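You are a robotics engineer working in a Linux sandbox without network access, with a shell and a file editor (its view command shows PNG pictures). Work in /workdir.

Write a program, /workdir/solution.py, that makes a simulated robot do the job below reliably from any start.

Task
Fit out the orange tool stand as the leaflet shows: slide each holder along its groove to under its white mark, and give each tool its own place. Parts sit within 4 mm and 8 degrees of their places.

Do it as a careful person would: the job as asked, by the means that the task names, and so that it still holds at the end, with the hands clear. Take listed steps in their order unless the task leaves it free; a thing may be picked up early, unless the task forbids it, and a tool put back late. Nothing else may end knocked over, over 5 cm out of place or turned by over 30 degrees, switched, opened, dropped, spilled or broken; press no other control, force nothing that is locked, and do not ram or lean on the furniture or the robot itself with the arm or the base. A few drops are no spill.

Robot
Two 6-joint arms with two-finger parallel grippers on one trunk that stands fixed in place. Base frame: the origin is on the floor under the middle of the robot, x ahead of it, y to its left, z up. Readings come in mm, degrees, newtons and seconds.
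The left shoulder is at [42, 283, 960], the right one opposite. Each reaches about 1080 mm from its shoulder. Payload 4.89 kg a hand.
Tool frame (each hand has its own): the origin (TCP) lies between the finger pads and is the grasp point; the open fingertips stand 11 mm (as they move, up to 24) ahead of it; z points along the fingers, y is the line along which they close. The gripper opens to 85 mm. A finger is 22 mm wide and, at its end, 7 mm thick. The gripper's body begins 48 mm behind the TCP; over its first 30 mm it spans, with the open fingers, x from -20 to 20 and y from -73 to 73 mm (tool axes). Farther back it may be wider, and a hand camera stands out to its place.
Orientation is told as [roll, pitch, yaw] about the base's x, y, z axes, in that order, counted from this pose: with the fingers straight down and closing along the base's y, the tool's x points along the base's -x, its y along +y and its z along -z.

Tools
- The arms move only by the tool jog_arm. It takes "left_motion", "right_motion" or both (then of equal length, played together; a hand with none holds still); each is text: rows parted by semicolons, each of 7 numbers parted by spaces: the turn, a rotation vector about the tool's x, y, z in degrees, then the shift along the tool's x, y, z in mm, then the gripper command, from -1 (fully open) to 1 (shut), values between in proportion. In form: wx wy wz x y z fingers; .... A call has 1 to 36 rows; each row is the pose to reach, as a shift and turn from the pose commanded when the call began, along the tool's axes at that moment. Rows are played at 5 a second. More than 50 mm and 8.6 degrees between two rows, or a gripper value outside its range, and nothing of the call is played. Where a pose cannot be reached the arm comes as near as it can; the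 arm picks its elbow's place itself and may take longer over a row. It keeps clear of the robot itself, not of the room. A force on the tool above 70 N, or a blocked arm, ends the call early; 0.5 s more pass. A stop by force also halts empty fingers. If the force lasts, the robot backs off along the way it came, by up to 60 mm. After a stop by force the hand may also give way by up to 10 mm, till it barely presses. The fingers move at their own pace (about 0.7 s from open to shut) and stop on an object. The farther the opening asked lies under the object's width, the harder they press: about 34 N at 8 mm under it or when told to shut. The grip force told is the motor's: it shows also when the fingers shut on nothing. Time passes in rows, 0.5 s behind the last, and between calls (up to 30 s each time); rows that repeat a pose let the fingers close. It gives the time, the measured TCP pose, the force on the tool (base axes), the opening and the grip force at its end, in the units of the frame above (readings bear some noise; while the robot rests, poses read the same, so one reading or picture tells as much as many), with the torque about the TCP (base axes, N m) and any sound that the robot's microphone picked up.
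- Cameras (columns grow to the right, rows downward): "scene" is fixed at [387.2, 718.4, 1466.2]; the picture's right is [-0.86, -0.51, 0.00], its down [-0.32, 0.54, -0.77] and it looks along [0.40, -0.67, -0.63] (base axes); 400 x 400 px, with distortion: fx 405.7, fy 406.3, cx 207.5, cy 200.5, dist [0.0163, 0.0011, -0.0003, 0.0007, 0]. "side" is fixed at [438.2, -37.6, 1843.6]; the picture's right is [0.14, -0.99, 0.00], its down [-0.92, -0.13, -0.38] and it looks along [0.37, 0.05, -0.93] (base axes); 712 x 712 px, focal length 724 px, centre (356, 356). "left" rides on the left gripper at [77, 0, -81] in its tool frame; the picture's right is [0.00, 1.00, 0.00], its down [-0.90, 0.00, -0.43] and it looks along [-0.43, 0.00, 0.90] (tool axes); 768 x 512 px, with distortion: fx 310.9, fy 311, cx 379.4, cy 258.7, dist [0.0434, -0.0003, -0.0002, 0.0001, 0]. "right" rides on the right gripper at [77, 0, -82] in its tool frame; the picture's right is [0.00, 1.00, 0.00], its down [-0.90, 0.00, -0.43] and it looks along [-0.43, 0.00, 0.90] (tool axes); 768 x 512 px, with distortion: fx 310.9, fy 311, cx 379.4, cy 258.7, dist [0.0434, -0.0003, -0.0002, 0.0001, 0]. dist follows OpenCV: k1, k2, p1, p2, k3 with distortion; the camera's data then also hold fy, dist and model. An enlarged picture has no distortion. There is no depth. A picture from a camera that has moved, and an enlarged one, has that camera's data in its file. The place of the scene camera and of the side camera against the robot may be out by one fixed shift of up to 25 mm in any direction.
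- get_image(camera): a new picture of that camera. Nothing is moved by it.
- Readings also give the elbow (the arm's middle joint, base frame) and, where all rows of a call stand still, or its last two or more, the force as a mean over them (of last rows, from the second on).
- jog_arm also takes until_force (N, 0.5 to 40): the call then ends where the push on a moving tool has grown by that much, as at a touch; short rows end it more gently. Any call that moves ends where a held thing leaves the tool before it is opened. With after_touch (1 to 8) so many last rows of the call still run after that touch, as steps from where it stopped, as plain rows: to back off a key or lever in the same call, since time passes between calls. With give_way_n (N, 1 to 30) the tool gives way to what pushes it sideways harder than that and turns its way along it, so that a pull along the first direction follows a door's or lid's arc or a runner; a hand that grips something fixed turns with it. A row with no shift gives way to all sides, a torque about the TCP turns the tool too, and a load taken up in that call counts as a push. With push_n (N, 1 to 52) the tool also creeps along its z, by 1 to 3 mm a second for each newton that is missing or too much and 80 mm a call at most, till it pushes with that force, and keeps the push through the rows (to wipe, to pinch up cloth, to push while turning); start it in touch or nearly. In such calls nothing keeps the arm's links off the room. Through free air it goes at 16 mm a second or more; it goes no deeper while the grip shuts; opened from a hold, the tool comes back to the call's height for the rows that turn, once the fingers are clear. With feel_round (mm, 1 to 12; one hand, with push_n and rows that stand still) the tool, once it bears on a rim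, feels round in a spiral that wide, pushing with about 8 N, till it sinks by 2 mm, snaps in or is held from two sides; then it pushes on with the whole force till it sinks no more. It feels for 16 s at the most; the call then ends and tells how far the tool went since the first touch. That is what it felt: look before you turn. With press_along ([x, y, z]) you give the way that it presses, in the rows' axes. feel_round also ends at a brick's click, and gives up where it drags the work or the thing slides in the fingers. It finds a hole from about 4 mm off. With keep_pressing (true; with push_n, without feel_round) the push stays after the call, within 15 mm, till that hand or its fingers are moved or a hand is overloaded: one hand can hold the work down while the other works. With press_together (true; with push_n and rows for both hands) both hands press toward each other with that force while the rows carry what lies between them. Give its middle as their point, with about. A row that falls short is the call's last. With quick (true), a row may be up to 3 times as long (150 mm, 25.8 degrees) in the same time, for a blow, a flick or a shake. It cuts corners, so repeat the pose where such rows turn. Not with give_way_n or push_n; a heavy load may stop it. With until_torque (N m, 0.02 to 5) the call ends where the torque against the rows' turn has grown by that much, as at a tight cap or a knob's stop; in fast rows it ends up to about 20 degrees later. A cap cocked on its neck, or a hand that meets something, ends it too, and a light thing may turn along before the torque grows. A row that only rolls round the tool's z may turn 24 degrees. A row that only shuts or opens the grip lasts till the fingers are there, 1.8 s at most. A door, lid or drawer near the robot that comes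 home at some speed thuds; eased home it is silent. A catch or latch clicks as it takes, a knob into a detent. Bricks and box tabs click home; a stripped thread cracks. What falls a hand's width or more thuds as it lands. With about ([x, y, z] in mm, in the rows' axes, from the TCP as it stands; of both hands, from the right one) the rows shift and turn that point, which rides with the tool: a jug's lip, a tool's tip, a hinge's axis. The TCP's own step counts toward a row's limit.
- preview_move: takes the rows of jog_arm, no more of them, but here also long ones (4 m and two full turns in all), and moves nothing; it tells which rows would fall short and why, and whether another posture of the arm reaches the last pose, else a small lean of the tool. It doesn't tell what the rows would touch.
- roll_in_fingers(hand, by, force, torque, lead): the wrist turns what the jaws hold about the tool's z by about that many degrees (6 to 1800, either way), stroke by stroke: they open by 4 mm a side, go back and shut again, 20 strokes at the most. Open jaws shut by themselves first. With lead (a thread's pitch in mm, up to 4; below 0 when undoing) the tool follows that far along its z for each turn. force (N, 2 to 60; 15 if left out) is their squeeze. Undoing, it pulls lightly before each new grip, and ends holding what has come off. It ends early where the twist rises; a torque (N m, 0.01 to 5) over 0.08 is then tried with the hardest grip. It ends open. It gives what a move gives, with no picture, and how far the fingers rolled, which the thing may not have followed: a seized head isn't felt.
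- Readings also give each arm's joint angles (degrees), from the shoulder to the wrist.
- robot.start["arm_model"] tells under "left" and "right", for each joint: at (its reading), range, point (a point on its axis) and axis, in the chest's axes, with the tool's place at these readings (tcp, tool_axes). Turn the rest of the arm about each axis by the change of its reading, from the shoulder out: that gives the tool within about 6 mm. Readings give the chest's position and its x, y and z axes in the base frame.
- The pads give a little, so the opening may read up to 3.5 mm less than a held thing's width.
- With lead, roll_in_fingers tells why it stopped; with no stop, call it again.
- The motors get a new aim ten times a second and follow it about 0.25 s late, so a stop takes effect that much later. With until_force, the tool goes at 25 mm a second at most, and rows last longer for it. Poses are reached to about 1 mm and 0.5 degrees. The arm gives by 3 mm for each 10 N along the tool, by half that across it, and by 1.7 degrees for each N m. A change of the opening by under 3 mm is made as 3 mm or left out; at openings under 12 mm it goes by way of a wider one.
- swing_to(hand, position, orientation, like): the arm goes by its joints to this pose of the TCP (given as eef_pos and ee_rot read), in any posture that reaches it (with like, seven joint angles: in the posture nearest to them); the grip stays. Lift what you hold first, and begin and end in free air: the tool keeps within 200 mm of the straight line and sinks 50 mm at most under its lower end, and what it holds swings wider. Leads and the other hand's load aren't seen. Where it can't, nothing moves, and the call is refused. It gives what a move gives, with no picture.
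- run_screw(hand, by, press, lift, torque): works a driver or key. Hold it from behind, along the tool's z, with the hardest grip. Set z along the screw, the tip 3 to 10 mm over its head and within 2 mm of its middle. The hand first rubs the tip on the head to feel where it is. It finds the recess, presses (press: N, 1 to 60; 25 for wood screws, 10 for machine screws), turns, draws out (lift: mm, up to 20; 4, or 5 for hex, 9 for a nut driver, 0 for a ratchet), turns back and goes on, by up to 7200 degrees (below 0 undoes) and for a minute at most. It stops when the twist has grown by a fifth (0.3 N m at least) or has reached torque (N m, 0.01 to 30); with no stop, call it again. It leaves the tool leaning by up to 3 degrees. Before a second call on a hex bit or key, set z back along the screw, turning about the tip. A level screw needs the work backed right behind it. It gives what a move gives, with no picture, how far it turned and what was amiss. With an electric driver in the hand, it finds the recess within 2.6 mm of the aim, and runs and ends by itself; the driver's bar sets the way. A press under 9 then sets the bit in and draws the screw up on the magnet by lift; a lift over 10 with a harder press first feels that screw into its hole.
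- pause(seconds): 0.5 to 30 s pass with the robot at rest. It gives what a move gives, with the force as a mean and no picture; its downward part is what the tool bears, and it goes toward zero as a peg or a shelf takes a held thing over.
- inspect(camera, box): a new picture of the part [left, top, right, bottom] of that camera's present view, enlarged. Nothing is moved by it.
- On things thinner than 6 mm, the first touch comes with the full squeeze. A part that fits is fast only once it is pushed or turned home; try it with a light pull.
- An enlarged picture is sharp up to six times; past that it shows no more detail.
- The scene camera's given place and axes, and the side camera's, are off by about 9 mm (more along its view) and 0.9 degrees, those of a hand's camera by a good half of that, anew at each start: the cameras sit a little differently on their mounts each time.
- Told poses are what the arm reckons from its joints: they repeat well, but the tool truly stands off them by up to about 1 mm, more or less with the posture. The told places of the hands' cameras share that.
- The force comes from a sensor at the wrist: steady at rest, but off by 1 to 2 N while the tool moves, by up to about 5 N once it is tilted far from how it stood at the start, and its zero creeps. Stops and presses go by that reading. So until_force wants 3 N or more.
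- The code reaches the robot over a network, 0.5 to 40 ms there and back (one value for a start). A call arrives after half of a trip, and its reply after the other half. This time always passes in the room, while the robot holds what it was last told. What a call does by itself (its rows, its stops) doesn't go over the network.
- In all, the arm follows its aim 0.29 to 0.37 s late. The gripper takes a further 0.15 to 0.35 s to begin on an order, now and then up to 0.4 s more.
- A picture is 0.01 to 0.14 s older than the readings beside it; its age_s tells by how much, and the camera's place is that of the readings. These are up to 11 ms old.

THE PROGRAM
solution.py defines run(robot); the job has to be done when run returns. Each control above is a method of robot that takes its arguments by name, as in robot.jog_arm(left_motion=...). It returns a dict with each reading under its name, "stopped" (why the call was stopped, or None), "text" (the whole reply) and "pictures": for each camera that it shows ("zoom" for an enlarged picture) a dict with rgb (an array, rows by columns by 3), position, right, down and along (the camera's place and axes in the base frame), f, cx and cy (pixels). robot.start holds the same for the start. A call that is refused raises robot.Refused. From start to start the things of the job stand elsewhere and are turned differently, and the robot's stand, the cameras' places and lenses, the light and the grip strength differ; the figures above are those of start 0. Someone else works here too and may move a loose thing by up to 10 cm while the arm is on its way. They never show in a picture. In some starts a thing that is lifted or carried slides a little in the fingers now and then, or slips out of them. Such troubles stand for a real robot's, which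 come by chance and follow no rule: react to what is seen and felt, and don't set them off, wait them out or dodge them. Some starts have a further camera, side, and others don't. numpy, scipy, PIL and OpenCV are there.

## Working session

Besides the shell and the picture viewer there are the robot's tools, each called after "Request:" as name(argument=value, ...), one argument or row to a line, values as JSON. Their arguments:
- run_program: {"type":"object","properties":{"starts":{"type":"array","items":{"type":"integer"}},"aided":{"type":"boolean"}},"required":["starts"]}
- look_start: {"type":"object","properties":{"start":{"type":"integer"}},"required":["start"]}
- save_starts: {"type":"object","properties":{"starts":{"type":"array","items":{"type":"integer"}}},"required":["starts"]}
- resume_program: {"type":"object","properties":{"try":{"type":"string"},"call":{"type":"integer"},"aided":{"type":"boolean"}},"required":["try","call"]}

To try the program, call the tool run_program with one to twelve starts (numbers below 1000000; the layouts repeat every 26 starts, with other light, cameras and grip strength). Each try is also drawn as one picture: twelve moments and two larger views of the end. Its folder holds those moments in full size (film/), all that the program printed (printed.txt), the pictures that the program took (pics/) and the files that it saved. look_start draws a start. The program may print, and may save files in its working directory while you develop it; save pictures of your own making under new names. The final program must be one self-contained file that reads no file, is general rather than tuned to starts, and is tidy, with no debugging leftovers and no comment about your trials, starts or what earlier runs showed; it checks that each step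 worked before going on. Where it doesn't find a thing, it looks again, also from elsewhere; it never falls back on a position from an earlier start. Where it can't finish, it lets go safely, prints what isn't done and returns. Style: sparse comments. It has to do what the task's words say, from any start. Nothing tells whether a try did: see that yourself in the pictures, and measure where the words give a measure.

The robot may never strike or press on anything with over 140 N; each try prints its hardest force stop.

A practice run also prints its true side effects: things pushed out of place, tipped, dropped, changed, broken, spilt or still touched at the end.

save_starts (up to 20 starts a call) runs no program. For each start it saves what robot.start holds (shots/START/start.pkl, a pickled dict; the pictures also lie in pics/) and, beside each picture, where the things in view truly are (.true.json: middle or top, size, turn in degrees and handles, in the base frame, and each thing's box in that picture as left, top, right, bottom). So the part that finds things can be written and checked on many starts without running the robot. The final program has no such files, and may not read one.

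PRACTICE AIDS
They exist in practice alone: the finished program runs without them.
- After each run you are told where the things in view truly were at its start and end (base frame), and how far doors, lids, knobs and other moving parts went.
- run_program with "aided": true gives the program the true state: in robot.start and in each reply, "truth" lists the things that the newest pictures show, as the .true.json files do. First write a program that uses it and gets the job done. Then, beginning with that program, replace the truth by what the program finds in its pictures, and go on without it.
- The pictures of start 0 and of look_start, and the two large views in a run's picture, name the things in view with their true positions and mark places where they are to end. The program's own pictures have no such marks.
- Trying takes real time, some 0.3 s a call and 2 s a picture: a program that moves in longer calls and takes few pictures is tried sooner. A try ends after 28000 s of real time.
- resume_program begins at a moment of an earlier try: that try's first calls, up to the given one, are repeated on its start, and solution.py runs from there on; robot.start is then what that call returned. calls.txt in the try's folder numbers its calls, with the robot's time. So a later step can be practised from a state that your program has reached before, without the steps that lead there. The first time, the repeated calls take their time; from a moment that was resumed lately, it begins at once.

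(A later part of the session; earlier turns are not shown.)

```bash
cd /workdir; cat src/g_hand.py src/i_plan.py
```

```text
# ---------------------------------------------------------------- moving

class Trouble(Exception):
    """A step did not go as planned. weight is what that takes from the patience with the step."""
    weight = 1


class Dropped(Trouble):
    pass


class Missed(Trouble):
    pass


class Moved(Trouble):
    weight = 0.4


class Stuck(Trouble):
    weight = 3


STRIDE = np.array([14, 14, 9, 5, 5, 3.0])


class Arm:
    """One arm: its readings, the pose it was last told, its camera and what it holds."""

    def __init__(self, robot, hand, rng):
        self.robot, self.hand, self.rng = robot, hand, rng
        self.mount, self.asked = np.eye(4), WIDE_OPEN
        self.other = self.load = self.hold = self.pick = None
        self.read(robot.start)
        self.aim = self.T
        self.side, self.rest = FLIP[hand][1, 1], self.q

    def read(self, reply):
        rot, place, self.opening, force, angles = (reply[f"{self.hand}_{key}"] for key in
                                                   ("ee_rot", "eef_pos", "opening", "contact_force", "joint angles"))
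        self.T = pose(Rotation.from_euler("xyz", rot, degrees=True).as_matrix(), place) @ FINGERS_DOWN
        self.force, self.q = np.array(force, float), np.delete(np.array(angles, float), 2)

    @property
    def parked(self):
        return np.abs(self.q - self.rest).max() < 3

    def look(self):
        """An undistorted picture of the camera's whole view."""
        rows, columns = self.robot.start["pictures"][self.hand]["rgb"].shape[:2]
        reply = self.robot.inspect(camera=self.hand, box=[0, 0, columns, rows])
        balls = [arm.balls(arm.q[None], arm.opening)[0] for arm in (self, self.other)]
        return View(reply["pictures"]["zoom"], self.T, self.mount, np.vstack([balls[0][:-3], balls[1]]))

    def play(self, poses, **options):
        """Takes the tool through the poses. Returns False if it was stopped on the way."""
        while poses:
            back, rows = inv(self.aim), []
            for T in poses[:36]:
                if apart(self.aim, T)[1] > 150:
                    break
                step = back @ T
                rows.append(" ".join(f"{v:.4f}" for v in (*np.degrees(rotvec(step)), *step[:3, 3], 1 - self.asked / 42.5)))
            reply = self.robot.jog_arm(**{self.hand + "_motion": ";".join(rows)}, **options)
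            if not self.arrived(reply, poses[len(rows) - 1]):
                return False
            poses = poses[len(rows):]
        return True

    def arrived(self, reply, T):
        self.read(reply)
        distance, degrees = apart(T, self.T)
        there = not reply["stopped"] and distance < 8 and degrees < 4
        self.aim = T if there else self.T
        if self.load and self.pick.width > THIN and self.opening < self.asked + 2.5:
            raise Dropped(f"the {self.load.name} left the fingers")
        return there

    def unbend(self, q):
        """Swings by the joints to q, which lies just past the straight wrist that the tool's poses cannot lead through."""
        T = tool_poses(self.hand, q)[0]
        turns = Rotation.from_matrix((T @ inv(FINGERS_DOWN))[:3, :3]).as_euler("xyz", degrees=True)
        try:
            return self.arrived(self.robot.swing_to(hand=self.hand, position=T[:3, 3].tolist(), orientation=turns.tolist(),
                                                    like=np.insert(q, 2, 0).tolist()), T)
        except self.robot.Refused:
            return False

    def grip(self, opening):
        self.asked = float(np.clip(opening, 0, WIDE_OPEN))
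        self.play([self.aim])

    def line(self, T, step=40.0, **options):
        distance, degrees = apart(self.aim, T)
        return self.play(blend(self.aim, T, int(max(distance / step, degrees / min(step, 7))) + 1) + [T], **options)

    def reach(self, T):
        """Goes straight to a pose and makes up for what the arm falls short by."""
        if self.line(T) and sum(apart(T, self.T)) > 0.3:
            self.aim = self.T
            self.play([T, T])

    def feel(self, direction):
        """Presses lightly along a direction, feels round for an opening and goes into it."""
        self.play([self.aim], push_n=3, feel_round=4, press_along=(direction @ self.aim[:3, :3]).tolist())
        self.aim = self.T

    def balls(self, q, opening, load=None):
        """The arm, the balls of a load in the tool's frame, and the gripper, for rows of joint angles."""
        T = tool_poses(self.hand, q)
        carried = [] if load is None else [moved(T, load)]
        return np.concatenate([arm_balls(self.hand, q), *carried, moved(T, gripper(opening))], axis=1)

    def own_gap(self, balls, other_q):
        """How far these balls keep from the trunk, the arm's own links and the other arm."""
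        body = np.concatenate([balls[:, :33], balls[:, -9:]], axis=1)
        other = self.other.balls(other_q[None], WIDE_OPEN)
        return np.min([(balls[:, 20:, 0] - balls[:, 20:, 3]).min(axis=1) - 200,
                       3 * ball_gaps(balls[:, -3:], balls[:, :24]) + 35, 3 * ball_gaps(balls[:, -31:-3], balls[:, :20]) - 30,
                       ball_gaps(body, np.concatenate([other[:, :33], other[:, -9:]], axis=1)) - 35], axis=0)

    def clearance(self, q, bodies):
        load = moved(self.hold, self.load.model.balls) if self.load else None
        balls = self.balls(q, max(self.opening, self.asked), load)
        return np.minimum(gaps(balls, bodies).min(axis=1, initial=FAR), self.own_gap(balls, self.other.q))

    def way(self, goal, bodies, allowed=None):
        """Joint angles to pass on a free way to goal, or None. allowed tells where the tool may go."""
        ends = np.array([self.q, goal])
        tips, room = tool_poses(self.hand, ends)[:, :3, 3], self.clearance(ends, bodies)

        def free(q):
            places = tool_poses(self.hand, q)[:, :3, 3]
            away = norm(places[:, None] - tips)
            good = self.clearance(q, bodies) > np.minimum((room - 1 + 0.12 * away).min(axis=1), 16)
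            return good if allowed is None else good & (allowed(places) | (away.min(axis=1) < 60))

        def free_between(a, b):
            q, change = np.linspace(a, b, int(norm((b - a) * STRIDE) / 14) + 3), np.abs(b - a)
            return (a[4] * b[4] > 0 or change[4] > 0.6 * change.max()) and free(q[::4]).all() and free(q).all()

        def shortened(nodes):
            way, i = [], 0
            while i < len(nodes) - 1:
                i = next(j for j in range(len(nodes) - 1, i, -1) if j == i + 1 or free_between(nodes[i], nodes[j]))
                way.append(nodes[i])
            return way

        if free_between(*ends):
            return [goal]
        nodes, known = ends, {}
        for count in 400, 800, 1600, 1600:
            share = np.clip(self.rng.uniform(-0.3, 1.3, (count, 1)), 0, 1)
            straight, size = ends[0] + share * (ends[1] - ends[0]), self.rng.uniform(0.05, 1, (count, 1))
            T = tool_poses(self.hand, straight)
            T[:, :3, 3] += size * self.rng.uniform((-350, -250, -40), (120, 250, 350), (count, 3))
            T[:, :3, :3] = Rotation.from_rotvec(0.25 * size * self.rng.normal(size=(count, 3))).as_matrix() @ T[:, :3, :3]
            q = joints(self.hand, T, np.sign(straight[:, 4]))
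            if ends[0, 4] * ends[1, 4] < 0:
                near = np.c_[q[:, :3], straight[::-1, 3], np.full(count, 30), straight[::-1, 5]][:count // 4]
                q = np.vstack([q[count // 4:], near, near * (1, 1, 1, 1, -1, 1)])
            q = q[~np.isnan(q[:, 0])]
            nodes = np.vstack([nodes, q[free(q)]])
            length = cdist(nodes * STRIDE, nodes * STRIDE)
            cost = (length + 20) ** 2 * (length <= np.sort(length, axis=1)[:, min(40, len(nodes) - 1), None])
            for _ in range(150):
                for (i, j), good in known.items():
                    if not good:
                        cost[i, j] = cost[j, i] = 0
                before, path = dijkstra(cost, False, 0, return_predecessors=True)[1], [1]
                while path[-1] > 0:
                    path.append(before[path[-1]])
                if path[-1] < 0:
                    break
                edges = list(zip(path, path[1:]))
                known.update({(i, j): free_between(nodes[i], nodes[j]) for i, j in edges if (i, j) not in known})
                if all(known[edge] for edge in edges):
                    return shortened(nodes[path[::-1]])
        return None

    def travel(self, goal, bodies, allowed=None):
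        """Goes through free air to the joint angles goal."""
        way = self.way(goal, bodies, allowed)
        if way is None:
            raise Trouble("there is no free way for the arm")
        nodes = [self.q]
        for a, b in zip([self.q] + way, way):
            if a[4] * b[4] < 0:
                before, after = (a + (b - a) * (a[4] - side * LEAST_BEND * np.sign(a[4])) / (a[4] - b[4]) for side in (1, -1))
                if not (self.follow(nodes + [before]) and self.unbend(after)):
                    raise Trouble("the wrist did not swing over")
                nodes = [self.q]
            nodes.append(b)
        if not self.follow(nodes):
            raise Trouble("the arm was stopped on its way")
        self.aim = self.T

    def follow(self, nodes):
        """Takes the joints straight from node to node, slowing down at each."""
        poses, self.aim = [], self.T
        for a, b in zip(nodes, nodes[1:]):
            share = np.linspace(0, 1, 41)
            fine = tool_poses(self.hand, a + share[:, None] * (b - a))
            least = np.abs(b - a).max() / 400 + 1e-6
            time = np.cumsum([0] + [max(d / 45, r / 7.7, least) for d, r in map(apart, fine, fine[1:])])
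            steps = np.r_[0.4, np.ones(int(time[-1])), 0.5, 0.15]
            share = np.interp(np.cumsum(steps) / steps.sum() * time[-1], time, share)
            poses += list(tool_poses(self.hand, a + share[:, None] * (b - a)))
        return self.play(poses + poses[-1:])


# ---------------------------------------------------------------- choosing a grasp

CLEAR, BACK, APART = 32.0, 60.0, 100.0


class Rating:
    """The cost of each of many ways for the tool, and the loose parts that block it. tools has a row for each
    station of the ways; at the last one the fingers open and draw back, by a length or a shift. carried are the load's
    gaps to the bodies."""

    def __init__(self, shop, arm, part, tools, closed, opened, back, carried=FAR, margin=4):
        self.bodies, stations, count = shop.bodies(part), len(tools), tools.shape[1]
        loose = np.array([isinstance(body, Part) and not body.placed and body.name != "disc" for body in self.bodies])
        back = np.c_[np.zeros((count, 3)), -back * tools[-1, :, :3, 2] if np.isscalar(back) else back]
        self.tools = np.concatenate([tools, [twists(share * back) @ tools[-1] for share in (0, 0.4, 1)]])
        q = np.hstack([joints(arm.hand, self.tools, bend).reshape(stations + 3, count, 6) for bend in (1, -1)])
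        live = np.all(np.abs(np.diff(q, axis=0)) < 40, axis=(0, 2))
        gap, promise = np.tile(np.full((count, len(loose)), carried), (2, 1)), np.where(live, 0.0, -np.inf)
        for k in dict.fromkeys([stations, stations - 1, len(q) - 1, *range(len(q))]):
            index = np.flatnonzero(live)
            balls = arm.balls(q[k, index], np.broadcast_to(closed if k < stations else opened, count)[index % count])
            balls[:, np.r_[:33, -9:0], 3] += margin
            gap[index] = np.minimum(gap[index], gaps(balls, self.bodies))
            least = gap[index][:, ~loose].min(axis=1)
            if k in (0, stations - 1, len(q) - 1):
                least = np.minimum(least, arm.own_gap(balls, arm.other.rest) + margin + 2)
            live[index] = least > 2
            promise[index] += np.minimum(least, 2) + 30 * live[index]
        blocked = (gap < 3) & loose
        tight = 3 * np.clip(1 - gap / [6 if body.name == "bench" else 14 for body in self.bodies], 0, 1) ** 2
        cost = tight.sum(axis=1) + 6 * blocked.sum(axis=1) + 3 * strain(q).max(axis=0) ** 2 + 3 * (q[0, :, 4] < 0)
        best = np.where(live, -1e4 + cost, -promise).reshape(2, count).argmin(axis=0) * count + np.arange(count)
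        self.q, self.blocked, self.promise, self.cost = q[:, best], blocked[best], promise[best], np.where(live, cost, np.inf)[best]

    def blockers(self, index):
        return [body for body, blocked in zip(self.bodies, self.blocked[index]) if blocked]


def lifts(T):
    return np.array([shift(0, 0, z) @ T for z in (50, 25, 0)])


class Options:
    """The best way to use each of a part's grasps along a path, among the part's symmetries."""

    def __init__(self, shop, arm, part, path, back, carried=FAR, wanted=True, blindness=None):
        T, width, _ = part.model.grasps
        self.wanted = np.flatnonzero((width > THIN) & wanted)
        self.count = len(part.model.symmetries)
        self.hands = (part.model.symmetries @ T[self.wanted, None]).reshape(-1, 4, 4)
        width = np.repeat(width[self.wanted], self.count)
        self.rating = Rating(shop, arm, part, path[:, None] @ self.hands, width, width + SPARE, back, carried)
        if blindness:
            self.rating.cost += blindness(self.rating.tools[1] @ CAMERA)
        self.cost, self.clear_cost = np.full((2, len(T)), np.inf)
        self.cost[self.wanted] = self.rating.cost.reshape(-1, self.count).min(axis=1)
        self.clear_cost[self.wanted] = np.where(self.rating.blocked.any(axis=1), np.inf, self.rating.cost).reshape(-1, self.count).min(axis=1)

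    def best(self, grasp):
        first = np.searchsorted(self.wanted, grasp) * self.count
        return first + np.argmin(self.rating.cost[first:first + self.count])


class Pick:
    """How an arm takes a part: hand is the tool's pose in the part's frame, hold the part's in the tool's once the
    fingers have shut, back the shift from which it comes, away the poses that lift the part out."""

    def __init__(self, arm, part, cost, hand, hold, width, ratings):
        self.arm, self.part, self.cost, self.hand, self.hold, self.width = arm, part, cost, hand, hold, width
        rating, index = ratings[0]
        self.ready = min(width + SPARE, WIDE_OPEN)
        way = inv(rating.tools[-3, index]) @ rating.tools[:, index]
        self.start, self.back, self.away = rating.q[-1, index], way[-1, :3, 3], way[-5::-1]
        self.blockers = list(dict.fromkeys(body for rating, index in ratings for body in rating.blockers(index)))
        self.q = np.vstack([rating.q[:, index] for rating, index in ratings])

    @property
    def swept(self):
        """The balls that must stay clear."""
        return self.arm.balls(self.q, self.width + SPARE, moved(self.hold, self.part.model.balls)).reshape(-1, 4)


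def cheapest(picks):
    return min(picks, key=lambda pick: pick.cost, default=None)


def direct_pick(shop, part, T, places, tried=()):
    """The best grasp of a part lying at T that also suits its place, given each arm's options there."""
    grasps, width, own = part.model.grasps
    picks = []
    for arm, place in zip(shop.arms, places):
        pick = Options(shop, arm, part, lifts(T), BACK, wanted=place.cost < np.inf)
        cost = own + pick.cost + place.cost + 0.3 * arm.parked + shunned(tried, arm, grasps)
        k = np.argmin(cost)
        if cost[k] < np.inf:
            i = pick.best(k)
            ratings = [(pick.rating, i), (place.rating, place.best(k))]
            picks.append(Pick(arm, part, cost[k], pick.hands[i], inv(pick.hands[i]), width[k], ratings))
    return cheapest(picks)


def best_place(shop, part, places):
    """The best way to hold a part at its place, as a pick that stands for no more than that."""
    _, width, own = part.model.grasps
    arm, place = min(zip(shop.arms, places), key=lambda pair: np.min(own + pair[1].cost))
    k = np.argmin(own + place.cost)
    i = place.best(k)
    return Pick(arm, part, own[k] + place.cost[k], place.hands[i], inv(place.hands[i]), width[k], [(place.rating, i)])


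def shunned(tried, arm, hands):
    """A cost for the tool poses that are turned much like those of picks that were tried before."""
    return sum(1.5 * (np.einsum("sij,nij->ns", (pick.part.model.symmetries @ pick.hand)[:, :3, :3], hands[:, :3, :3])
                      .max(axis=1) > 2.9) for pick in tried if pick.arm is arm)


def any_pick(shop, part, tried=()):
    """The best grasp by which a part can be taken from where it is and set down again. If need be it is skewed,
    or off to one side so that the fingers draw the part in as they shut."""
    model, rng, picks = part.model, shop.rng, []
    (grasps, width, _), own = model.grasps, model.lifting_costs
    limit = np.array([24, 10, 24, 5, 28, 3, 1.0])

    def refine(arm, k, spin, skew):
        """Rates grasps with rows of a twist and a share of straight up in the way back. Returns variants of the best."""
        side = np.minimum(np.abs(skew[:, 4]), (WIDE_OPEN - 8 - width[k]) / 2)
        opened = np.minimum(width[k] + SPARE + 1.8 * side, WIDE_OPEN)
        skewed = np.c_[skew[:, :4], np.sign(skew[:, 4]) * side, skew[:, 5] + fingertip(width[k]) - fingertip(width[k] + 2 * side)]
        square = model.symmetries[spin] @ grasps[k]
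        tools = part.T @ square @ twists(skewed)
        keep = np.flatnonzero(tools[:, 2, 2] < 0.05)
        keep = keep[reachable(arm.hand, tools[keep])][:2000]
        if not len(keep):
            return None
        k, spin, skew, side, opened, skewed, square, tools = (a[keep] for a in (k, spin, skew, side, opened, skewed, square, tools))
        hands, held, up = inv(part.T) @ tools, square @ twists(skewed * (0, 1, 0, 1, 0, 1)), np.abs(skew[:, 6:])
        back = BACK * unit(up * EZ - (1 - up) * tools[:, :3, 2])
        fingers = moved(hands, gripper(opened))
        passing = [fingers[:, j::2] + share * np.c_[back @ part.T[:3, :3], 0 * k][:, None] for j, share in enumerate((0.2, 0.45))]
        fingers = np.concatenate([fingers, *passing, moved(held, gripper(width[k] + 4)[:, FINGER_BALLS:])], axis=1)
        scrape = np.maximum(0.5 - np.min(model.walls.distance(fingers[..., :3]) - fingers[..., 3], axis=1), 0)
        lifted = shift(0, 0, 20) @ tools
        rating = Rating(shop, arm, part, np.array([twists(np.c_[0 * back, back]) @ lifted, lifted, tools]), width[k], opened, back, margin=0)
        cost = rating.cost + own[k] + (norm(skew[:, :3] * (1, 0, 0.7)) / 8) ** 2 + side / 3 + up[:, 0] + shunned(tried, arm, hands)
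        cost[scrape > 0] = np.inf
        order = np.lexsort((3 * scrape - rating.promise, cost))
        i = order[0]
        if cost[i] < np.inf:
            picks.append(Pick(arm, part, cost[i], hands[i], inv(held[i]), width[k[i]], [(rating, i)]))
            picks[-1].ready = opened[i]
        firsts = order[np.sort(np.unique((k * 100 + spin)[order], return_index=True)[1])]
        order = np.tile(np.r_[order[:8], firsts[:16]], 30)
        change = limit * rng.normal(size=(len(order), 7)) * rng.choice([0, 0.04, 0.12, 0.4], (len(order), 1), p=[0.04, 0.32, 0.32, 0.32])
        return k[order], spin[order], np.clip(skew[order] + change, -limit, limit)

    count = 60000
    trials = {arm: (rng.integers(len(grasps), size=count), rng.integers(len(model.symmetries), size=count),
                    limit * rng.uniform(-1, 1, (count, 7)) * rng.choice([0, 0.3, 1], (count, 1))) for arm in shop.arms}
    for rounds in range(30):
        trials = {arm: refine(arm, *trial) for arm, trial in trials.items() if trial}
        if picks and cheapest(picks).cost < 3 + 1.5 * rounds:
            break
    return cheapest(picks)


def hand_gaps(hand, opening, hands, widths):
    """How far a hand that lets go and draws back keeps from each of other hands that come to take hold."""
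    def swept(width):
        return np.concatenate([gripper(width + SPARE)[..., ::2, :], gripper(width)[..., 1::2, :],
                               moved(shift(0, 0, -40), gripper(width + SPARE)[..., 1::2, :])], axis=-2)

    mine = moved(hand, swept(opening))
    return np.array([(cdist(balls[:, :3], mine[:, :3]) - balls[:, 3:] - mine[:, 3]).min() for balls in moved(hands, swept(widths))])


def handover(shop, giver, places):
    """Where the giver holds its load out, how the other arm takes it, and whether that suits the load's place.
    If it does not, it lets the giver take the load back in a way that does."""
    taker, part, rng = giver.other, giver.load, shop.rng
    grasps, width, own = part.model.grasps
    back, onward = (own + places[shop.arms.index(arm)].clear_cost for arm in (giver, taker))
    k = np.unique(np.r_[np.argsort(onward)[:100], rng.choice(np.flatnonzero(width > THIN), 500)])
    hands = part.model.symmetries[rng.integers(len(part.model.symmetries), size=len(k))] @ grasps[k]

    def crowding(hand, opening):
        gap = hand_gaps(hand, opening, hands, width[k])
        return np.where(gap > 5, 4 * np.clip(1 - gap / 30, 0, 1), np.inf)

    cost = np.min([onward[k]] + [own[k] + 20 + back[j] + crowding(grasps[j], width[j]) for j in np.argsort(back)[:24:4]], axis=0)
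    cost += crowding(inv(giver.hold), giver.opening)
    if cost.min() == np.inf:
        raise Trouble(f"the {part.name} cannot be passed from hand to hand")
    chance = np.exp(-cost + cost.min())
    i = rng.choice(len(k), 40000, p=chance / chance.sum())
    T = shop.board.T @ twists(np.c_[Rotation.random(len(i), random_state=rng).as_rotvec(degrees=True),
                                    rng.uniform((*BENCH_LOW + 50, 100), (0, 500, 400), (len(i), 3))])
    keep = np.flatnonzero(reachable(giver.hand, T @ inv(giver.hold)) & reachable(taker.hand, T @ hands[i]))[:1500]
    i, T = i[keep], T[keep]
    giving = Rating(shop, giver, part, (T @ inv(giver.hold))[None], giver.opening, giver.opening + SPARE, APART, margin=15,
                    carried=gaps(moved(T, part.model.balls + (0, 0, 0, 20)), shop.bodies(part)))
    taking = Rating(shop, taker, part, (T @ hands[i])[None], width[k[i]], width[k[i]] + SPARE, APART, margin=15)
    a, b = (arm.balls(rating.q[0], WIDE_OPEN)[:, np.r_[:33, -9:0]] for arm, rating in ((giver, giving), (taker, taking)))
    free = np.minimum(ball_gaps(a[:, :33], b), ball_gaps(a, b[:, :33])) > 50
    cost = cost[i] + giving.cost + taking.cost + T[:, 2, 3] / 100 + norm((giving.q[0] - giver.q) * STRIDE) / 1000
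    cost = np.where(free & ~giving.blocked.any(axis=1) & ~taking.blocked.any(axis=1), cost, np.inf)
    if cost.min(initial=np.inf) == np.inf:
        raise Trouble(f"there is no room to pass the {part.name} from hand to hand")
    n = np.argmin(cost)
    return giving.q[0, n], Pick(taker, part, cost[n], hands[i[n]], inv(hands[i[n]]), width[k[i[n]]], [(taking, n)]), onward[k[i[n]]] < np.inf
```

```bash
cd /workdir; cat src/d_parts.py src/e_vision.py
```

```text
# ---------------------------------------------------------------- the parts
# A holder's frame has the stand's axes when it hangs, and starts at the lower edge of its back plate.

NECK, PEG_HEIGHT, HOLE_DEPTH, HOLE_PITCH = 35.8, 14.0, -27.5, 38.0
SPARE, THIN = 14.0, 6.0


def hung(name, y):
    """A holder's pose in the stand's frame when it hangs in its groove."""
    return shift(0, y, MARKS[name][1] - NECK - 0.65) @ turn(EY, -1.45)


def tongue(width):
    y = (-width / 2, width / 2)
    return [box((-1.6, 0), y, (0, NECK + 1.6)), box((-1.6, 7.9), y, (NECK, NECK + 1.6)), box((6.3, 7.9), y, (NECK, 51.5))]


def rack_shape(height, bore):
    holes = [(ring(bore, z) + (HOLE_DEPTH, y, 0), normal)
             for y in (-HOLE_PITCH, 0, HOLE_PITCH) for z, normal in ((height, EZ), (0, -EZ))]
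    return Shape([box((-45.6, -1.6), (-56, 56), (0, height)), *tongue(70)], holes)


def pocket_shape():
    body = Solid(np.vstack([outline((-43.6, -1.6), (-31, 31), z, 4) for z in (0, 31.7)]))
    return Shape([body, *tongue(50)], [(outline((-41.2, -4), (-28.6, 28.6), 31.7, 1.6), EZ)])


def peg_shape():
    axis = shift(0, 0, PEG_HEIGHT) @ turn(EY, -90)
    return Shape([lathe((6.5, 1.6), (6.5, 54), frame=axis), lathe((6.5, 52), (8.5, 54), (8.5, 59), (5, 61.8), frame=axis),
                  *tongue(34)], spacing=2)


def centre_shape(*head):
    return Shape([lathe((5, 0), (6, 1.5), (7, 40))] + [lathe(*profile) for profile in head], spacing=2)


def tool_shape(*shaft):
    handle = lathe((8, 11.2), (12.3, 20), (12.3, 66), (8.5, 74), sides=6)
    return Shape([handle, lathe((7.75, 0), (7.75, 11.2)), lathe(*shaft, sides=12)])


def cork_shape(radius=3.0):
    inner = np.array([14, 25, 33]) - radius
    signs = np.array(list(itertools.product((-1, 1), repeat=3)))
    bulge = unit(np.array([p for p in itertools.product((0, 0.45, 1), repeat=3) if max(p) == 1]))
    body = Solid(np.vstack([sign * (inner + radius * bulge) for sign in signs]))
    ridges = [(np.array([a, b]) * inner + radius * unit(a + b), unit(a + b))
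              for a, b in itertools.combinations(signs, 2) if a @ b == 1]
    return Shape([body], ridges)


def ring_shape(outer, inner, thickness):
    z = thickness / 2
    return Shape([lathe((outer, -z), (outer, z), sides=36)], [(ring(inner, z), EZ), (ring(inner, -z), -EZ)])


def spins(count, *flips):
    """The turns about z, and the half turns about other axes, that leave a part as it was."""
    turns = [turn(EZ, 360 * k / count) for k in range(count)]
    return np.array(turns + [T @ turn(axis, 180) for axis in flips for T in turns])


class Model:
    """A kind of part. paint is its colour against the bench's and the spread of that, seen at the core points;
    bare metal has two more such pairs for when it has fallen over and mirrors the ceiling or the board.
    It is laid out with the direction down downward, if propped in a stand then so far over the bench.
    A grip is a middle, a closing axis, a width and a cost. walls is the shape of a hollow part as fingers meet it."""

    def __init__(self, shape, paint, core, down, grips, symmetries=spins(1), propped=0, walls=None):
        self.shape, self.paint, self.core, self.grips = shape, np.reshape(paint, (-1, 2, 3)), np.array(core, float), grips
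        self.symmetries, self.balls, self.walls = symmetries, shape.balls(), walls or shape
        self.round, self.propped = len(symmetries) >= 24, propped
        self.rests = self.resting_poses(down)
        self.rests[0][2, 3] += propped

    def resting_poses(self, down):
        """The poses in which it can stay on the bench with its core over the origin, the usual one first."""
        hull = ConvexHull(self.shape.extent)
        planes, (a, b, c) = hull.equations, np.swapaxes(hull.points[hull.simplices], 0, 1)
        middle = np.average(self.balls[:, :3], axis=0, weights=self.balls[:, 3] ** 2)
        feet = middle - (planes @ np.r_[middle, 1])[:, None] * planes[:, :3]
        steady = planes[((feet @ planes[:, :3].T + planes[:, 3]).max(axis=1) < 0.3) & (norm(np.cross(b - a, c - a)) > 4), :3]
        downs = [min(steady, key=lambda normal: angle(normal, down)) if np.max(steady @ down) > 0.99 else down]
        for normal in steady:
            if np.max(self.symmetries[:, :3, :3] @ normal @ np.transpose(downs)) < 0.96:
                downs.append(normal)
        turns = [swing(normal, -EZ) for normal in downs]
        return [shift(*-apply(T, self.core).mean(axis=0)[:2], -apply(T, self.shape.extent)[:, 2].min()) @ T for T in turns]

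    def steady(self, T):
        """Whether a pose is one of resting firmly in the usual way."""
        return not self.propped and np.max(T[2, :3] @ self.symmetries[:, :3, :3] @ self.rests[0][2, :3]) > 0.9995

    def outlines(self):
        """For each of DIRECTIONS, evenly picked edge points that show from there, and the edges' directions."""
        rows = []
        for direction in DIRECTIONS:
            index = self.shape.visible(self.shape.middle + 300 * direction)
            length = np.cumsum(self.shape.weight[index] * norm(np.cross(self.shape.along[index], direction)))
            rows.append(index[np.searchsorted(length, (np.arange(40) + 0.5) / 40 * length[-1])])
        return self.shape.points[rows].astype(np.float32), self.shape.along[rows].astype(np.float32)

    def grasps(self):
        """Tool poses in the part's frame, one of each symmetric set, with their widths and costs."""
        rows, known = [], set()
        x, z = np.meshgrid(np.arange(-10, 11, 2.0), np.arange(-35, 0, 2.0))
        for middle, axis, width, cost in self.grips:
            pads = np.array([np.c_[x.ravel(), np.full(x.size, y), z.ravel() + fingertip(width)] for y in (-width / 2, width / 2)])
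            hand = np.vstack([gripper(width + 4), gripper(width + SPARE), moved(shift(0, 0, -20), gripper(width + SPARE))])
            for tilt, spin, depth in itertools.product(range(0, 360, 15), (0, 180), (1, 4, 7.5, 12, 17)):
                T = shift(middle) @ swing(EY, axis) @ turn(EY, tilt) @ turn(EZ, spin) @ shift(0, 0, depth - fingertip(width))
                key = min(map(tuple, (self.symmetries @ T)[:, :3].reshape(-1, 12).round(2)))
                touch = min(self.walls.distance(apply(T, pads)) < 1.5, key=sum)
                if key not in known and sum(touch) > 17 and np.min(self.walls.distance(apply(T, hand[:, :3])) - hand[:, 3]) > 0.5:
                    weak = 60 / sum(touch) + (5 / z.ravel()[touch].mean()) ** 4
                    rows.append((T, width, cost + weak + 4 * (1 - self.in_sight(inv(T), width)) ** 2))
                known.add(key)
        return tuple(map(np.array, zip(*rows)))

    def lifting_costs(self):
        """The grasps' costs, raised for those that do not come from above when the part rests as usual."""
        grasps, _, own = self.grasps
        down = -self.rests[0][2, :3] @ self.symmetries[:, :3, :3]
        steep = np.max(grasps[:, :3, 2] @ down.T - np.abs(grasps[:, :3, 1] @ down.T), axis=1)
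        return own + 12 * np.maximum(0.6 - steep, 0)

    def in_sight(self, hold, width):
        """The share of the part's outline that the camera of the hand that holds it sees."""
        eye = CAMERA[:3, 3]
        side = np.argmax(DIRECTIONS @ (apply(inv(hold), eye) - self.shape.middle))
        points = apply(hold, self.outlines[0][side])
        local = apply(inv(CAMERA), points)
        seen = np.all(np.abs(local[:, :2]) < local[:, 2:] * (1.15, 0.75), axis=1) & ~behind(gripper(width)[:-3], eye, points)
        return np.mean(seen & ~self.shape.hides(apply(inv(hold), eye), self.outlines[0][side]))


def directions(count):
    z, a = np.linspace(-1, 1, 2 * count + 1)[1::2], 2.39996 * np.arange(count)
    return np.c_[np.sqrt(1 - z * z) * np.cos(a), np.sqrt(1 - z * z) * np.sin(a), z]


DIRECTIONS = directions(120)


def rack_model(height, bore, paint):
    grips = [((-23.6, side * y, height / 2), EX, 44, 0) for y in (47, 51) for side in (-1, 1)]
    grips += [((-30, y, height / 2), EZ, height, 1) for y in (-44, -19, 19, 44)]
    grips += [((-0.8, 0, 40), EY, 70, 3), ((-18.85, 0, height - 2), EX, 53.5, 2)]
    grips += [((7.1, y, 47), EX, 1.6, 8) for y in (-30, 0, 30)]
    return Model(rack_shape(height, bore), paint, [(-30, y, 12) for y in (-47, -19, 19, 47)], -EZ, grips)


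def pocket_model(paint):
    sides = [box((x, x + 2.4), (-31, 31), (0, 31.7)) for x in (-43.6, -4)] + [box((-43.6, -1.6), (y, y + 2.4), (0, 31.7)) for y in (-31, 28.6)]
    grips = [((-25, 0, 18), EY, 62, 0), ((-21.8, 0, 15), EX, 43.6, 1), ((-17.85, 0, 30), EX, 51.5, 2)]
    grips += [((-42.4, y, 27), EX, 2.4, 6) for y in (-14, 0, 14)] + [((-25, y, 27), EY, 2.4, 6) for y in (-29.8, 29.8)]
    return Model(pocket_shape(), paint, [(-24, y, 16) for y in (-15, 0, 15)], -EZ, grips,
                 walls=plain(*sides, *tongue(50), box((-43.6, -1.6), (-31, 31), (0, 4))))


def centre_model(paint, width, levels, *head):
    grips = [((0, 0, z), EY, width, 0) for z in levels] + [((0, 0, 24), EY, 13.2, 1)]
    return Model(centre_shape(*head), paint, [(0, 0, 50), (0, 0, 60)], -EZ, grips, spins(24))


def tool_model(paint, *shaft):
    grips = [((0, 0, z), EX, 24.6, 0) for z in (36, 50)]
    return Model(tool_shape(*shaft), paint, [(0, 0, z) for z in (25, 40, 55)], -EY, grips, spins(6))


def models():
    wood = (0, 0.085, 0.075), (0.3, 0.035, 0.04)
    return {
        "red tool": tool_model([(-0.8, 0.92, -0.15), (0.4, 0.25, 0.12)], (2, 0), (2, -50), (0.3, -60)),
        "green tool": tool_model([(0, -0.7, 0.2), (0.35, 0.2, 0.15)], (2.25, 0), (2.25, -65), (0.3, -75)),
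        "blue tool": tool_model([(-0.35, -0.52, -0.78), (0.35, 0.15, 0.15)], (3, 0), (1.6, -85)),
        "tape": Model(ring_shape(38, 25, 24), [(0.1, 0, 0.5), (0.5, 0.08, 0.25)], ring(31.5, 0, 8), -EZ,
                      [((0, 0, 0), EY, 76, 0)], spins(24, EX)),
        "disc": Model(ring_shape(50, 13, 12), [(-0.8, 0.25, 0.04), (0.5, 0.15, 0.08)], ring(35, 0, 8), -EX,
                      [((0, y, 0), EZ, 12, 0) for y in (28, 33)], spins(24), 5.5),
        "gold centre": centre_model([(-0.35, 0.16, 0.7), (0.45, 0.14, 0.25)], 24.8, (63,), [(10.4, 40), (10.4, 60)],
                                    [(10.4, 58), (12.4, 60), (12.4, 70)], [(2, 70), (0.3, 75)]),
        "walnut rack": rack_model(27.7, 7.6, [(-0.8, 0.07, -0.11), (0.4, 0.06, 0.08)]),
        "pocket": pocket_model([(-0.7, -0.13, -0.22), (0.4, 0.08, 0.12)]),
        "beech rack": rack_model(21.7, 4.5, wood),
        "cork block": Model(cork_shape(), wood,
                            [(0, y, z) for y in (-10, 10) for z in (-15, 15)], -EX,
                            [((0, 0, z), axis, width, 0) for z in (5, 19) for axis, width in ((EY, 50), (EX, 28))]
                            + [((0, 0, 0), EZ, 66, 0)], spins(2, EX)),
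        "black centre": centre_model([(-1.2, -0.04, -0.11), (0.45, 0.08, 0.1)], 21.8, (54,),
                                     [(10.9, 40), (10.9, 63.7), (8, 67)], [(8, 66), (8, 74)], [(2, 74), (0.3, 79)]),
        "silver centre": centre_model([(-0.43, -0.03, -0.09), (0.25, 0.07, 0.09), (0.2, -0.14, -0.27), (0.35, 0.07, 0.07),
                                       (-0.3, 0.1, -0.16), (0.25, 0.13, 0.08)], 24, (50, 56), [(12, 40), (12, 60), (0.3, 80)]),
        "peg": Model(peg_shape(), wood, [(x, 0, PEG_HEIGHT) for x in (-22, -36, -50)], -EZ,
                     [((-30, 0, PEG_HEIGHT), axis, 13, 0) for axis in (EY, EZ)] + [((-0.8, 0, 28), EY, 34, 2)])}


class Part(Body):
    def __init__(self, name, model):
        super().__init__(name, model.shape)
        self.model, self.last_seen, self.tenants = model, None, []
        self.placed = self.examined = False

    @property
    def contents(self):
        return [part for part in self.tenants if part.placed]

    def move(self, T):
        for part in self.contents:
            part.T = T @ inv(self.T) @ part.T
        self.T = T

    @property
    def middle(self):
        return apply(self.T, self.shape.middle)

    def off(self, T):
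        """How far it is from a pose, in mm and degrees, whichever way round it may be."""
        degrees = min(apart(self.T @ S, T)[1] for S in self.model.symmetries)
        if len(self.model.symmetries) >= 6:
            degrees = min(angle(self.T[:3, :3] @ S[:3, 2], T[:3, 2]) for S in self.model.symmetries)
        return norm(self.middle - apply(T, self.shape.middle)), degrees


# ---------------------------------------------------------------- pictures

class View:
    """An undistorted picture, the tool's pose, the error of the camera's seat and the robot's balls before it."""

    def __init__(self, picture, tool, mount, balls):
        self.rgb = np.ascontiguousarray(picture["rgb"], np.uint8)
        self.f, self.centre = float(picture["f"]), np.array([picture["cx"], picture["cy"]], float)
        self.tool, self.mount, self.balls, self.size = tool, mount, balls, np.array(self.rgb.shape[1::-1])
        r, g, b = cv2.split(16 * np.sqrt(cv2.GaussianBlur(self.rgb.astype(np.float32), (0, 0), 0.7) + 4))
        self.tone = cv2.merge([(r + 2 * g + b) / 4, 1.2 * (r - g), 0.8 * ((r + g) / 2 - b)])
        self.noise = np.median(norm(self.tone[2::4, ::4] - self.tone[:-2:4, ::4])) / 2

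    @property
    def T(self):
        return self.tool @ CAMERA @ self.mount

    def project(self, points):
        local = apply(inv(self.T), points)
        return local[..., :2] / np.maximum(local[..., 2:], 1.0) * self.f + self.centre

    def shows(self, points, others=()):
        """Which points are in the picture and behind neither the robot nor the other bodies."""
        pixels, eye = self.project(points), self.T[:3, 3]
        seen = np.all((pixels > 4) & (pixels < self.size - 5), axis=1) & ((points - eye) @ self.T[:3, 2] > 20)
        seen[seen] = ~behind(self.balls, eye, points[seen])
        for body in others:
            back = inv(body.T)
            seen[seen] = ~body.shape.hides(apply(back, eye), apply(back, points[seen]), 0.6)
        return seen


def behind(balls, eye, points):
    """Which points lie behind the balls."""
    centres = balls[:, :3] - eye
    length = norm(points - eye)[:, None]
    along = (points - eye) / length @ centres.T
    inside = (balls[:, 3] + 0.8) ** 2 - norm(centres) ** 2 + along ** 2
    return np.any((inside > 0) & (along > 40) & (along < length), axis=1)


def sample(image, pixels):
    flat = pixels.reshape(-1, 2).astype(np.float32)
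    padded = np.resize(flat, (len(flat) // 1024 + 1, 1024, 2))
    values = cv2.remap(image, padded, None, cv2.INTER_LINEAR, borderMode=cv2.BORDER_REPLICATE)
    return values.reshape(-1, *image.shape[2:])[:len(flat)].reshape(pixels.shape[:-1] + image.shape[2:])


class Match:
    """The picture edges that lie near the edges of a posed shape."""

    def __init__(self, view, shape, T, others, reach):
        self.view = view
        index = shape.visible(apply(inv(T), view.T[:3, 3]))
        index = index[view.shows(apply(T, shape.points[index]), others)]
        world = apply(T, shape.points[index])
        pixels = view.project(world)
        tangent = view.project(world + shape.along[index] @ T[:3, :3].T) - pixels
        scale = view.f / np.maximum(norm(world - view.T[:3, 3]), 1)
        keep = norm(tangent) > 0.15 * scale
        self.index, self.points, self.pixels = index[keep], shape.points[index[keep]], pixels[keep]
        self.weight = (shape.weight[index] * np.minimum(norm(tangent) / scale, 1))[keep]
        if not keep.any():
            return
        self.scale = np.median(scale)
        tangent = unit(tangent[keep])
        self.normal = tangent[:, ::-1] * (1, -1)
        half = int(np.clip(reach * self.scale, 3, 45)) + 2
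        steps = np.arange(-half, half + 1)
        line = self.pixels[:, None] + steps[None, :, None] * self.normal[:, None]
        profile = sum(sample(view.tone, line + k * tangent[:, None]) for k in (-3, -1.5, 0, 1.5, 3)) / 5
        change = (profile[:, 2:] - profile[:, :-2]) / 2
        slope = np.maximum(-change[..., 1], 0) if shape.orange else norm(change)
        before, here, after = slope[:, :-2], slope[:, 1:-1], slope[:, 2:]
        peak = np.where((here >= before) & (here > after), here, 0)
        fine = 0.5 * (before - after) / np.minimum(before - 2 * here + after, -1e-6)
        best = np.argsort(-peak, axis=1)[:, :5]
        self.offset = np.take_along_axis(steps[2:-2] + np.clip(fine, -0.5, 0.5), best, 1)
        floor = 6.0 if shape.orange else max(1.5 * view.noise, 1.2)
        contrast = np.maximum(np.take_along_axis(peak, best, 1) / floor - 0.6, 0) ** 2
        self.strength = contrast / (1 + contrast)

    def pull(self, points, spread):
        """Per sample: the way to the likeliest edge in pixels, the trust in it and how well it fits."""
        gone = np.sum((self.view.project(points) - self.pixels) * self.normal, axis=1)
        miss = self.offset - gone[:, None]
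        chance = self.strength * np.exp(-0.5 * (miss / max(spread * self.scale, 0.8)) ** 2)
        total = chance.sum(axis=1) + 1e-9
        return (chance * miss).sum(axis=1) / total, self.weight * total / (total + 0.15), chance.max(axis=1)

    def equations(self, T, centre, spread):
        """Normal equations for a twist of the shape about centre."""
        points, camera = apply(T, self.points), self.view.T
        miss, trust, _ = self.pull(points, spread)
        local = apply(inv(camera), points)
        slope = np.c_[self.normal, -np.sum(self.normal * local[:, :2], axis=1) / local[:, 2]]
        slope = slope * (self.view.f / local[:, 2:]) @ camera[:3, :3].T
        J = np.c_[np.cross(points - centre, slope), slope]
        trust = trust / (1 + (0.3 * self.scale) ** 2)
        return J.T @ (J * trust[:, None]), J.T @ (trust * miss)


def matches(views, shape, T, others, reach):
    found = [Match(view, shape, T, others, reach) for view in views]
    return [m for m in found if len(m.index) >= 6]


class Fit:
    """Moves a shape onto its edges. freedom has a column for each twist about the pivot that may happen.
    agreement is the share of the visible edges that the pictures confirm, seen their length in samples."""

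    def __init__(self, views, shape, T, freedom, others=(), spreads=(3.0, 1.2, 0.5), pivot=None):
        state, self.information = np.zeros(freedom.shape[1]), np.zeros((6, 6))
        self.pivot = shape.middle if pivot is None else pivot
        for spread in spreads:
            found = matches(views, shape, T, others, 2.5 * spread)
            for _ in range(10 if found else 0):
                centre = apply(T, self.pivot)
                self.information, g = map(sum, zip(*(m.equations(T, centre, spread) for m in found)))
                H = freedom.T @ self.information @ freedom + np.eye(len(state))
                step = 1.3 * np.linalg.solve(H, freedom.T @ g - state)
                state, move = state + step, freedom @ step
                T = shift(centre) @ twist(move) @ shift(-centre) @ T
                if norm(move[3:]) + shape.radius * norm(move[:3]) < 0.02 * spread:
                    break
        self.T, self.seen = T, sum(m.weight.sum() for m in found)
        self.agreement = sum(m.weight @ m.pull(apply(T, m.points), 0.5)[2] for m in found) / (self.seen + 3.0)


def freedoms(turns=(0, 0, 0), shifts=(0, 0, 0), frame=np.eye(4)):
    """Columns for Fit from the degrees and mm that are likely about and along a frame's axes."""
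    return np.kron(np.eye(2), frame[:3, :3]) * np.r_[np.radians(turns), shifts]


# ---------------------------------------------------------------- finding the stand

def fixed_view(picture):
    camera = pose(np.transpose([picture[axis] for axis in ("right", "down", "along")]), picture["position"])
    return View(picture, camera @ inv(CAMERA), np.eye(4), np.zeros((0, 4)))


def find_stand(views, rng):
    """The stand's rough pose, where its face covers the most orange and its surroundings the least, or None."""
    y, z = np.meshgrid(np.arange(-242, 243, 22.0), [-12, 15, 35, 70, 110, 150, 190, 230, 255])
    points = np.c_[0 * y.ravel(), y.ravel(), z.ravel()]
    sign = np.where((np.abs(points[:, 1]) < BOARD_END) & (points[:, 2] > 0) & (points[:, 2] < BOARD_TOP), 1.0, -2.0)
    masks = []
    for view in views:
        r, g, b = cv2.split(cv2.GaussianBlur(view.rgb.astype(np.float32), (0, 0), 1) + 4)
        mask = ((r > 1.42 * g) & (g > 1.3 * b) & (r > 60)).astype(np.float32)
        masks.append(cv2.GaussianBlur(np.pad(mask[1:-1, 1:-1], 1), (0, 0), 2))
    low, high = (450, -700, 715, -120), (1150, 700, 765, 120)
    trials = rng.uniform(low, high, (20000, 4))
    for _ in range(40):
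        T = twists(np.c_[np.zeros((len(trials), 2)), trials[:, [3, 0, 1, 2]]])
        score = sum(sample(mask, view.project(apply(T, points))) @ sign * (apply(inv(T), [view.T[:3, 3]])[:, 0, 0] < 0)
                    for view, mask in zip(views, masks))
        best = trials[np.argsort(-score)[:60]]
        a, b, c = best[rng.integers(60, size=(3, 600))]
        trials = np.vstack([best, a + rng.random((600, 1)) * (b - c) + rng.normal(size=(600, 4)) * (2, 2, 1, 0.4)]).clip(low, high)
    return T[np.argmax(score)] if score.max() > 50 else None


def finger_pads():
    face = outline((-10.3, 10.3), (-26.6, 9.5), 0, 1.9)[:, [0, 2, 1]]
    pads = Shape([Solid(np.vstack([face + 42.4 * side * EY, face + 49.9 * side * EY])) for side in (-1, 1)], spacing=1.5)
    pads.sharp[:] = False
    return pads


def calibrate(views, board, feet, mounts):
    """Fits the stand's pose and the cameras' true seats to the views of the stand and of the open fingers."""
    pads = finger_pads()
    for spreads in (8, 4, 2, 1), (2, 1, 0.5), (1, 0.5):
        sightings = []
        for view in views:
            fit = Fit([view], board.shape, board.T, freedoms((1, 1, 1), (10, 10, 10)), spreads=spreads)
            if fit.seen > 120 and fit.agreement > 0.5:
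                sightings.append((view, fit, None, (0.1, 0.5)))
        if not sightings:
            return False
        for view in views if spreads[0] <= 2 else ():
            fit = Fit([view], feet, board.T, freedoms((1, 1, 1), (5, 5, 5)), [board], spreads)
            if fit.seen > 40 and fit.agreement > 0.45:
                sightings.append((view, fit, None, (0.1, 0.5)))
            bare, tool = copy.copy(view), view.tool
            bare.balls = view.balls[:0]
            fit = Fit([bare], pads, tool, freedoms((0.3, 0.3, 0.3), (2, 2, 2)), spreads=spreads + (0.3,))
            if fit.agreement > 0.5:
                sightings.append((view, fit, tool, (0.3, 0.3)))
        terms = []
        for view, fit, tool, (degrees, mm) in sightings:
            doubt = np.linalg.inv(fit.information + 1e-6 * np.eye(6)) + np.diag([np.radians(degrees)] * 3 + [mm] * 3) ** 2
            terms.append((view, inv(view.T) @ fit.T, fit.pivot, tool, np.linalg.inv(np.linalg.cholesky(doubt))))

        def misses(x):
            mounts[0][:], mounts[1][:], board.T = map(twist, x.reshape(3, 6))
            rows = [x[:12] / np.tile([0.009] * 3 + [5] * 3, 2), x[12:14] / 2e-4]
            for view, relative, pivot, tool, weight in terms:
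                seen, T = view.T @ relative, board.T if tool is None else tool
                rows.append(weight @ np.r_[rotvec(seen @ inv(T)), apply(seen, pivot) - apply(T, pivot)])
            return np.concatenate(rows)

        start = np.concatenate([np.r_[rotvec(T), T[:3, 3]] for T in (*mounts, board.T)])
        misses(least_squares(misses, start, loss="cauchy", f_scale=3, x_scale=np.tile([0.003] * 3 + [1] * 3, 3)).x)
    return True
```

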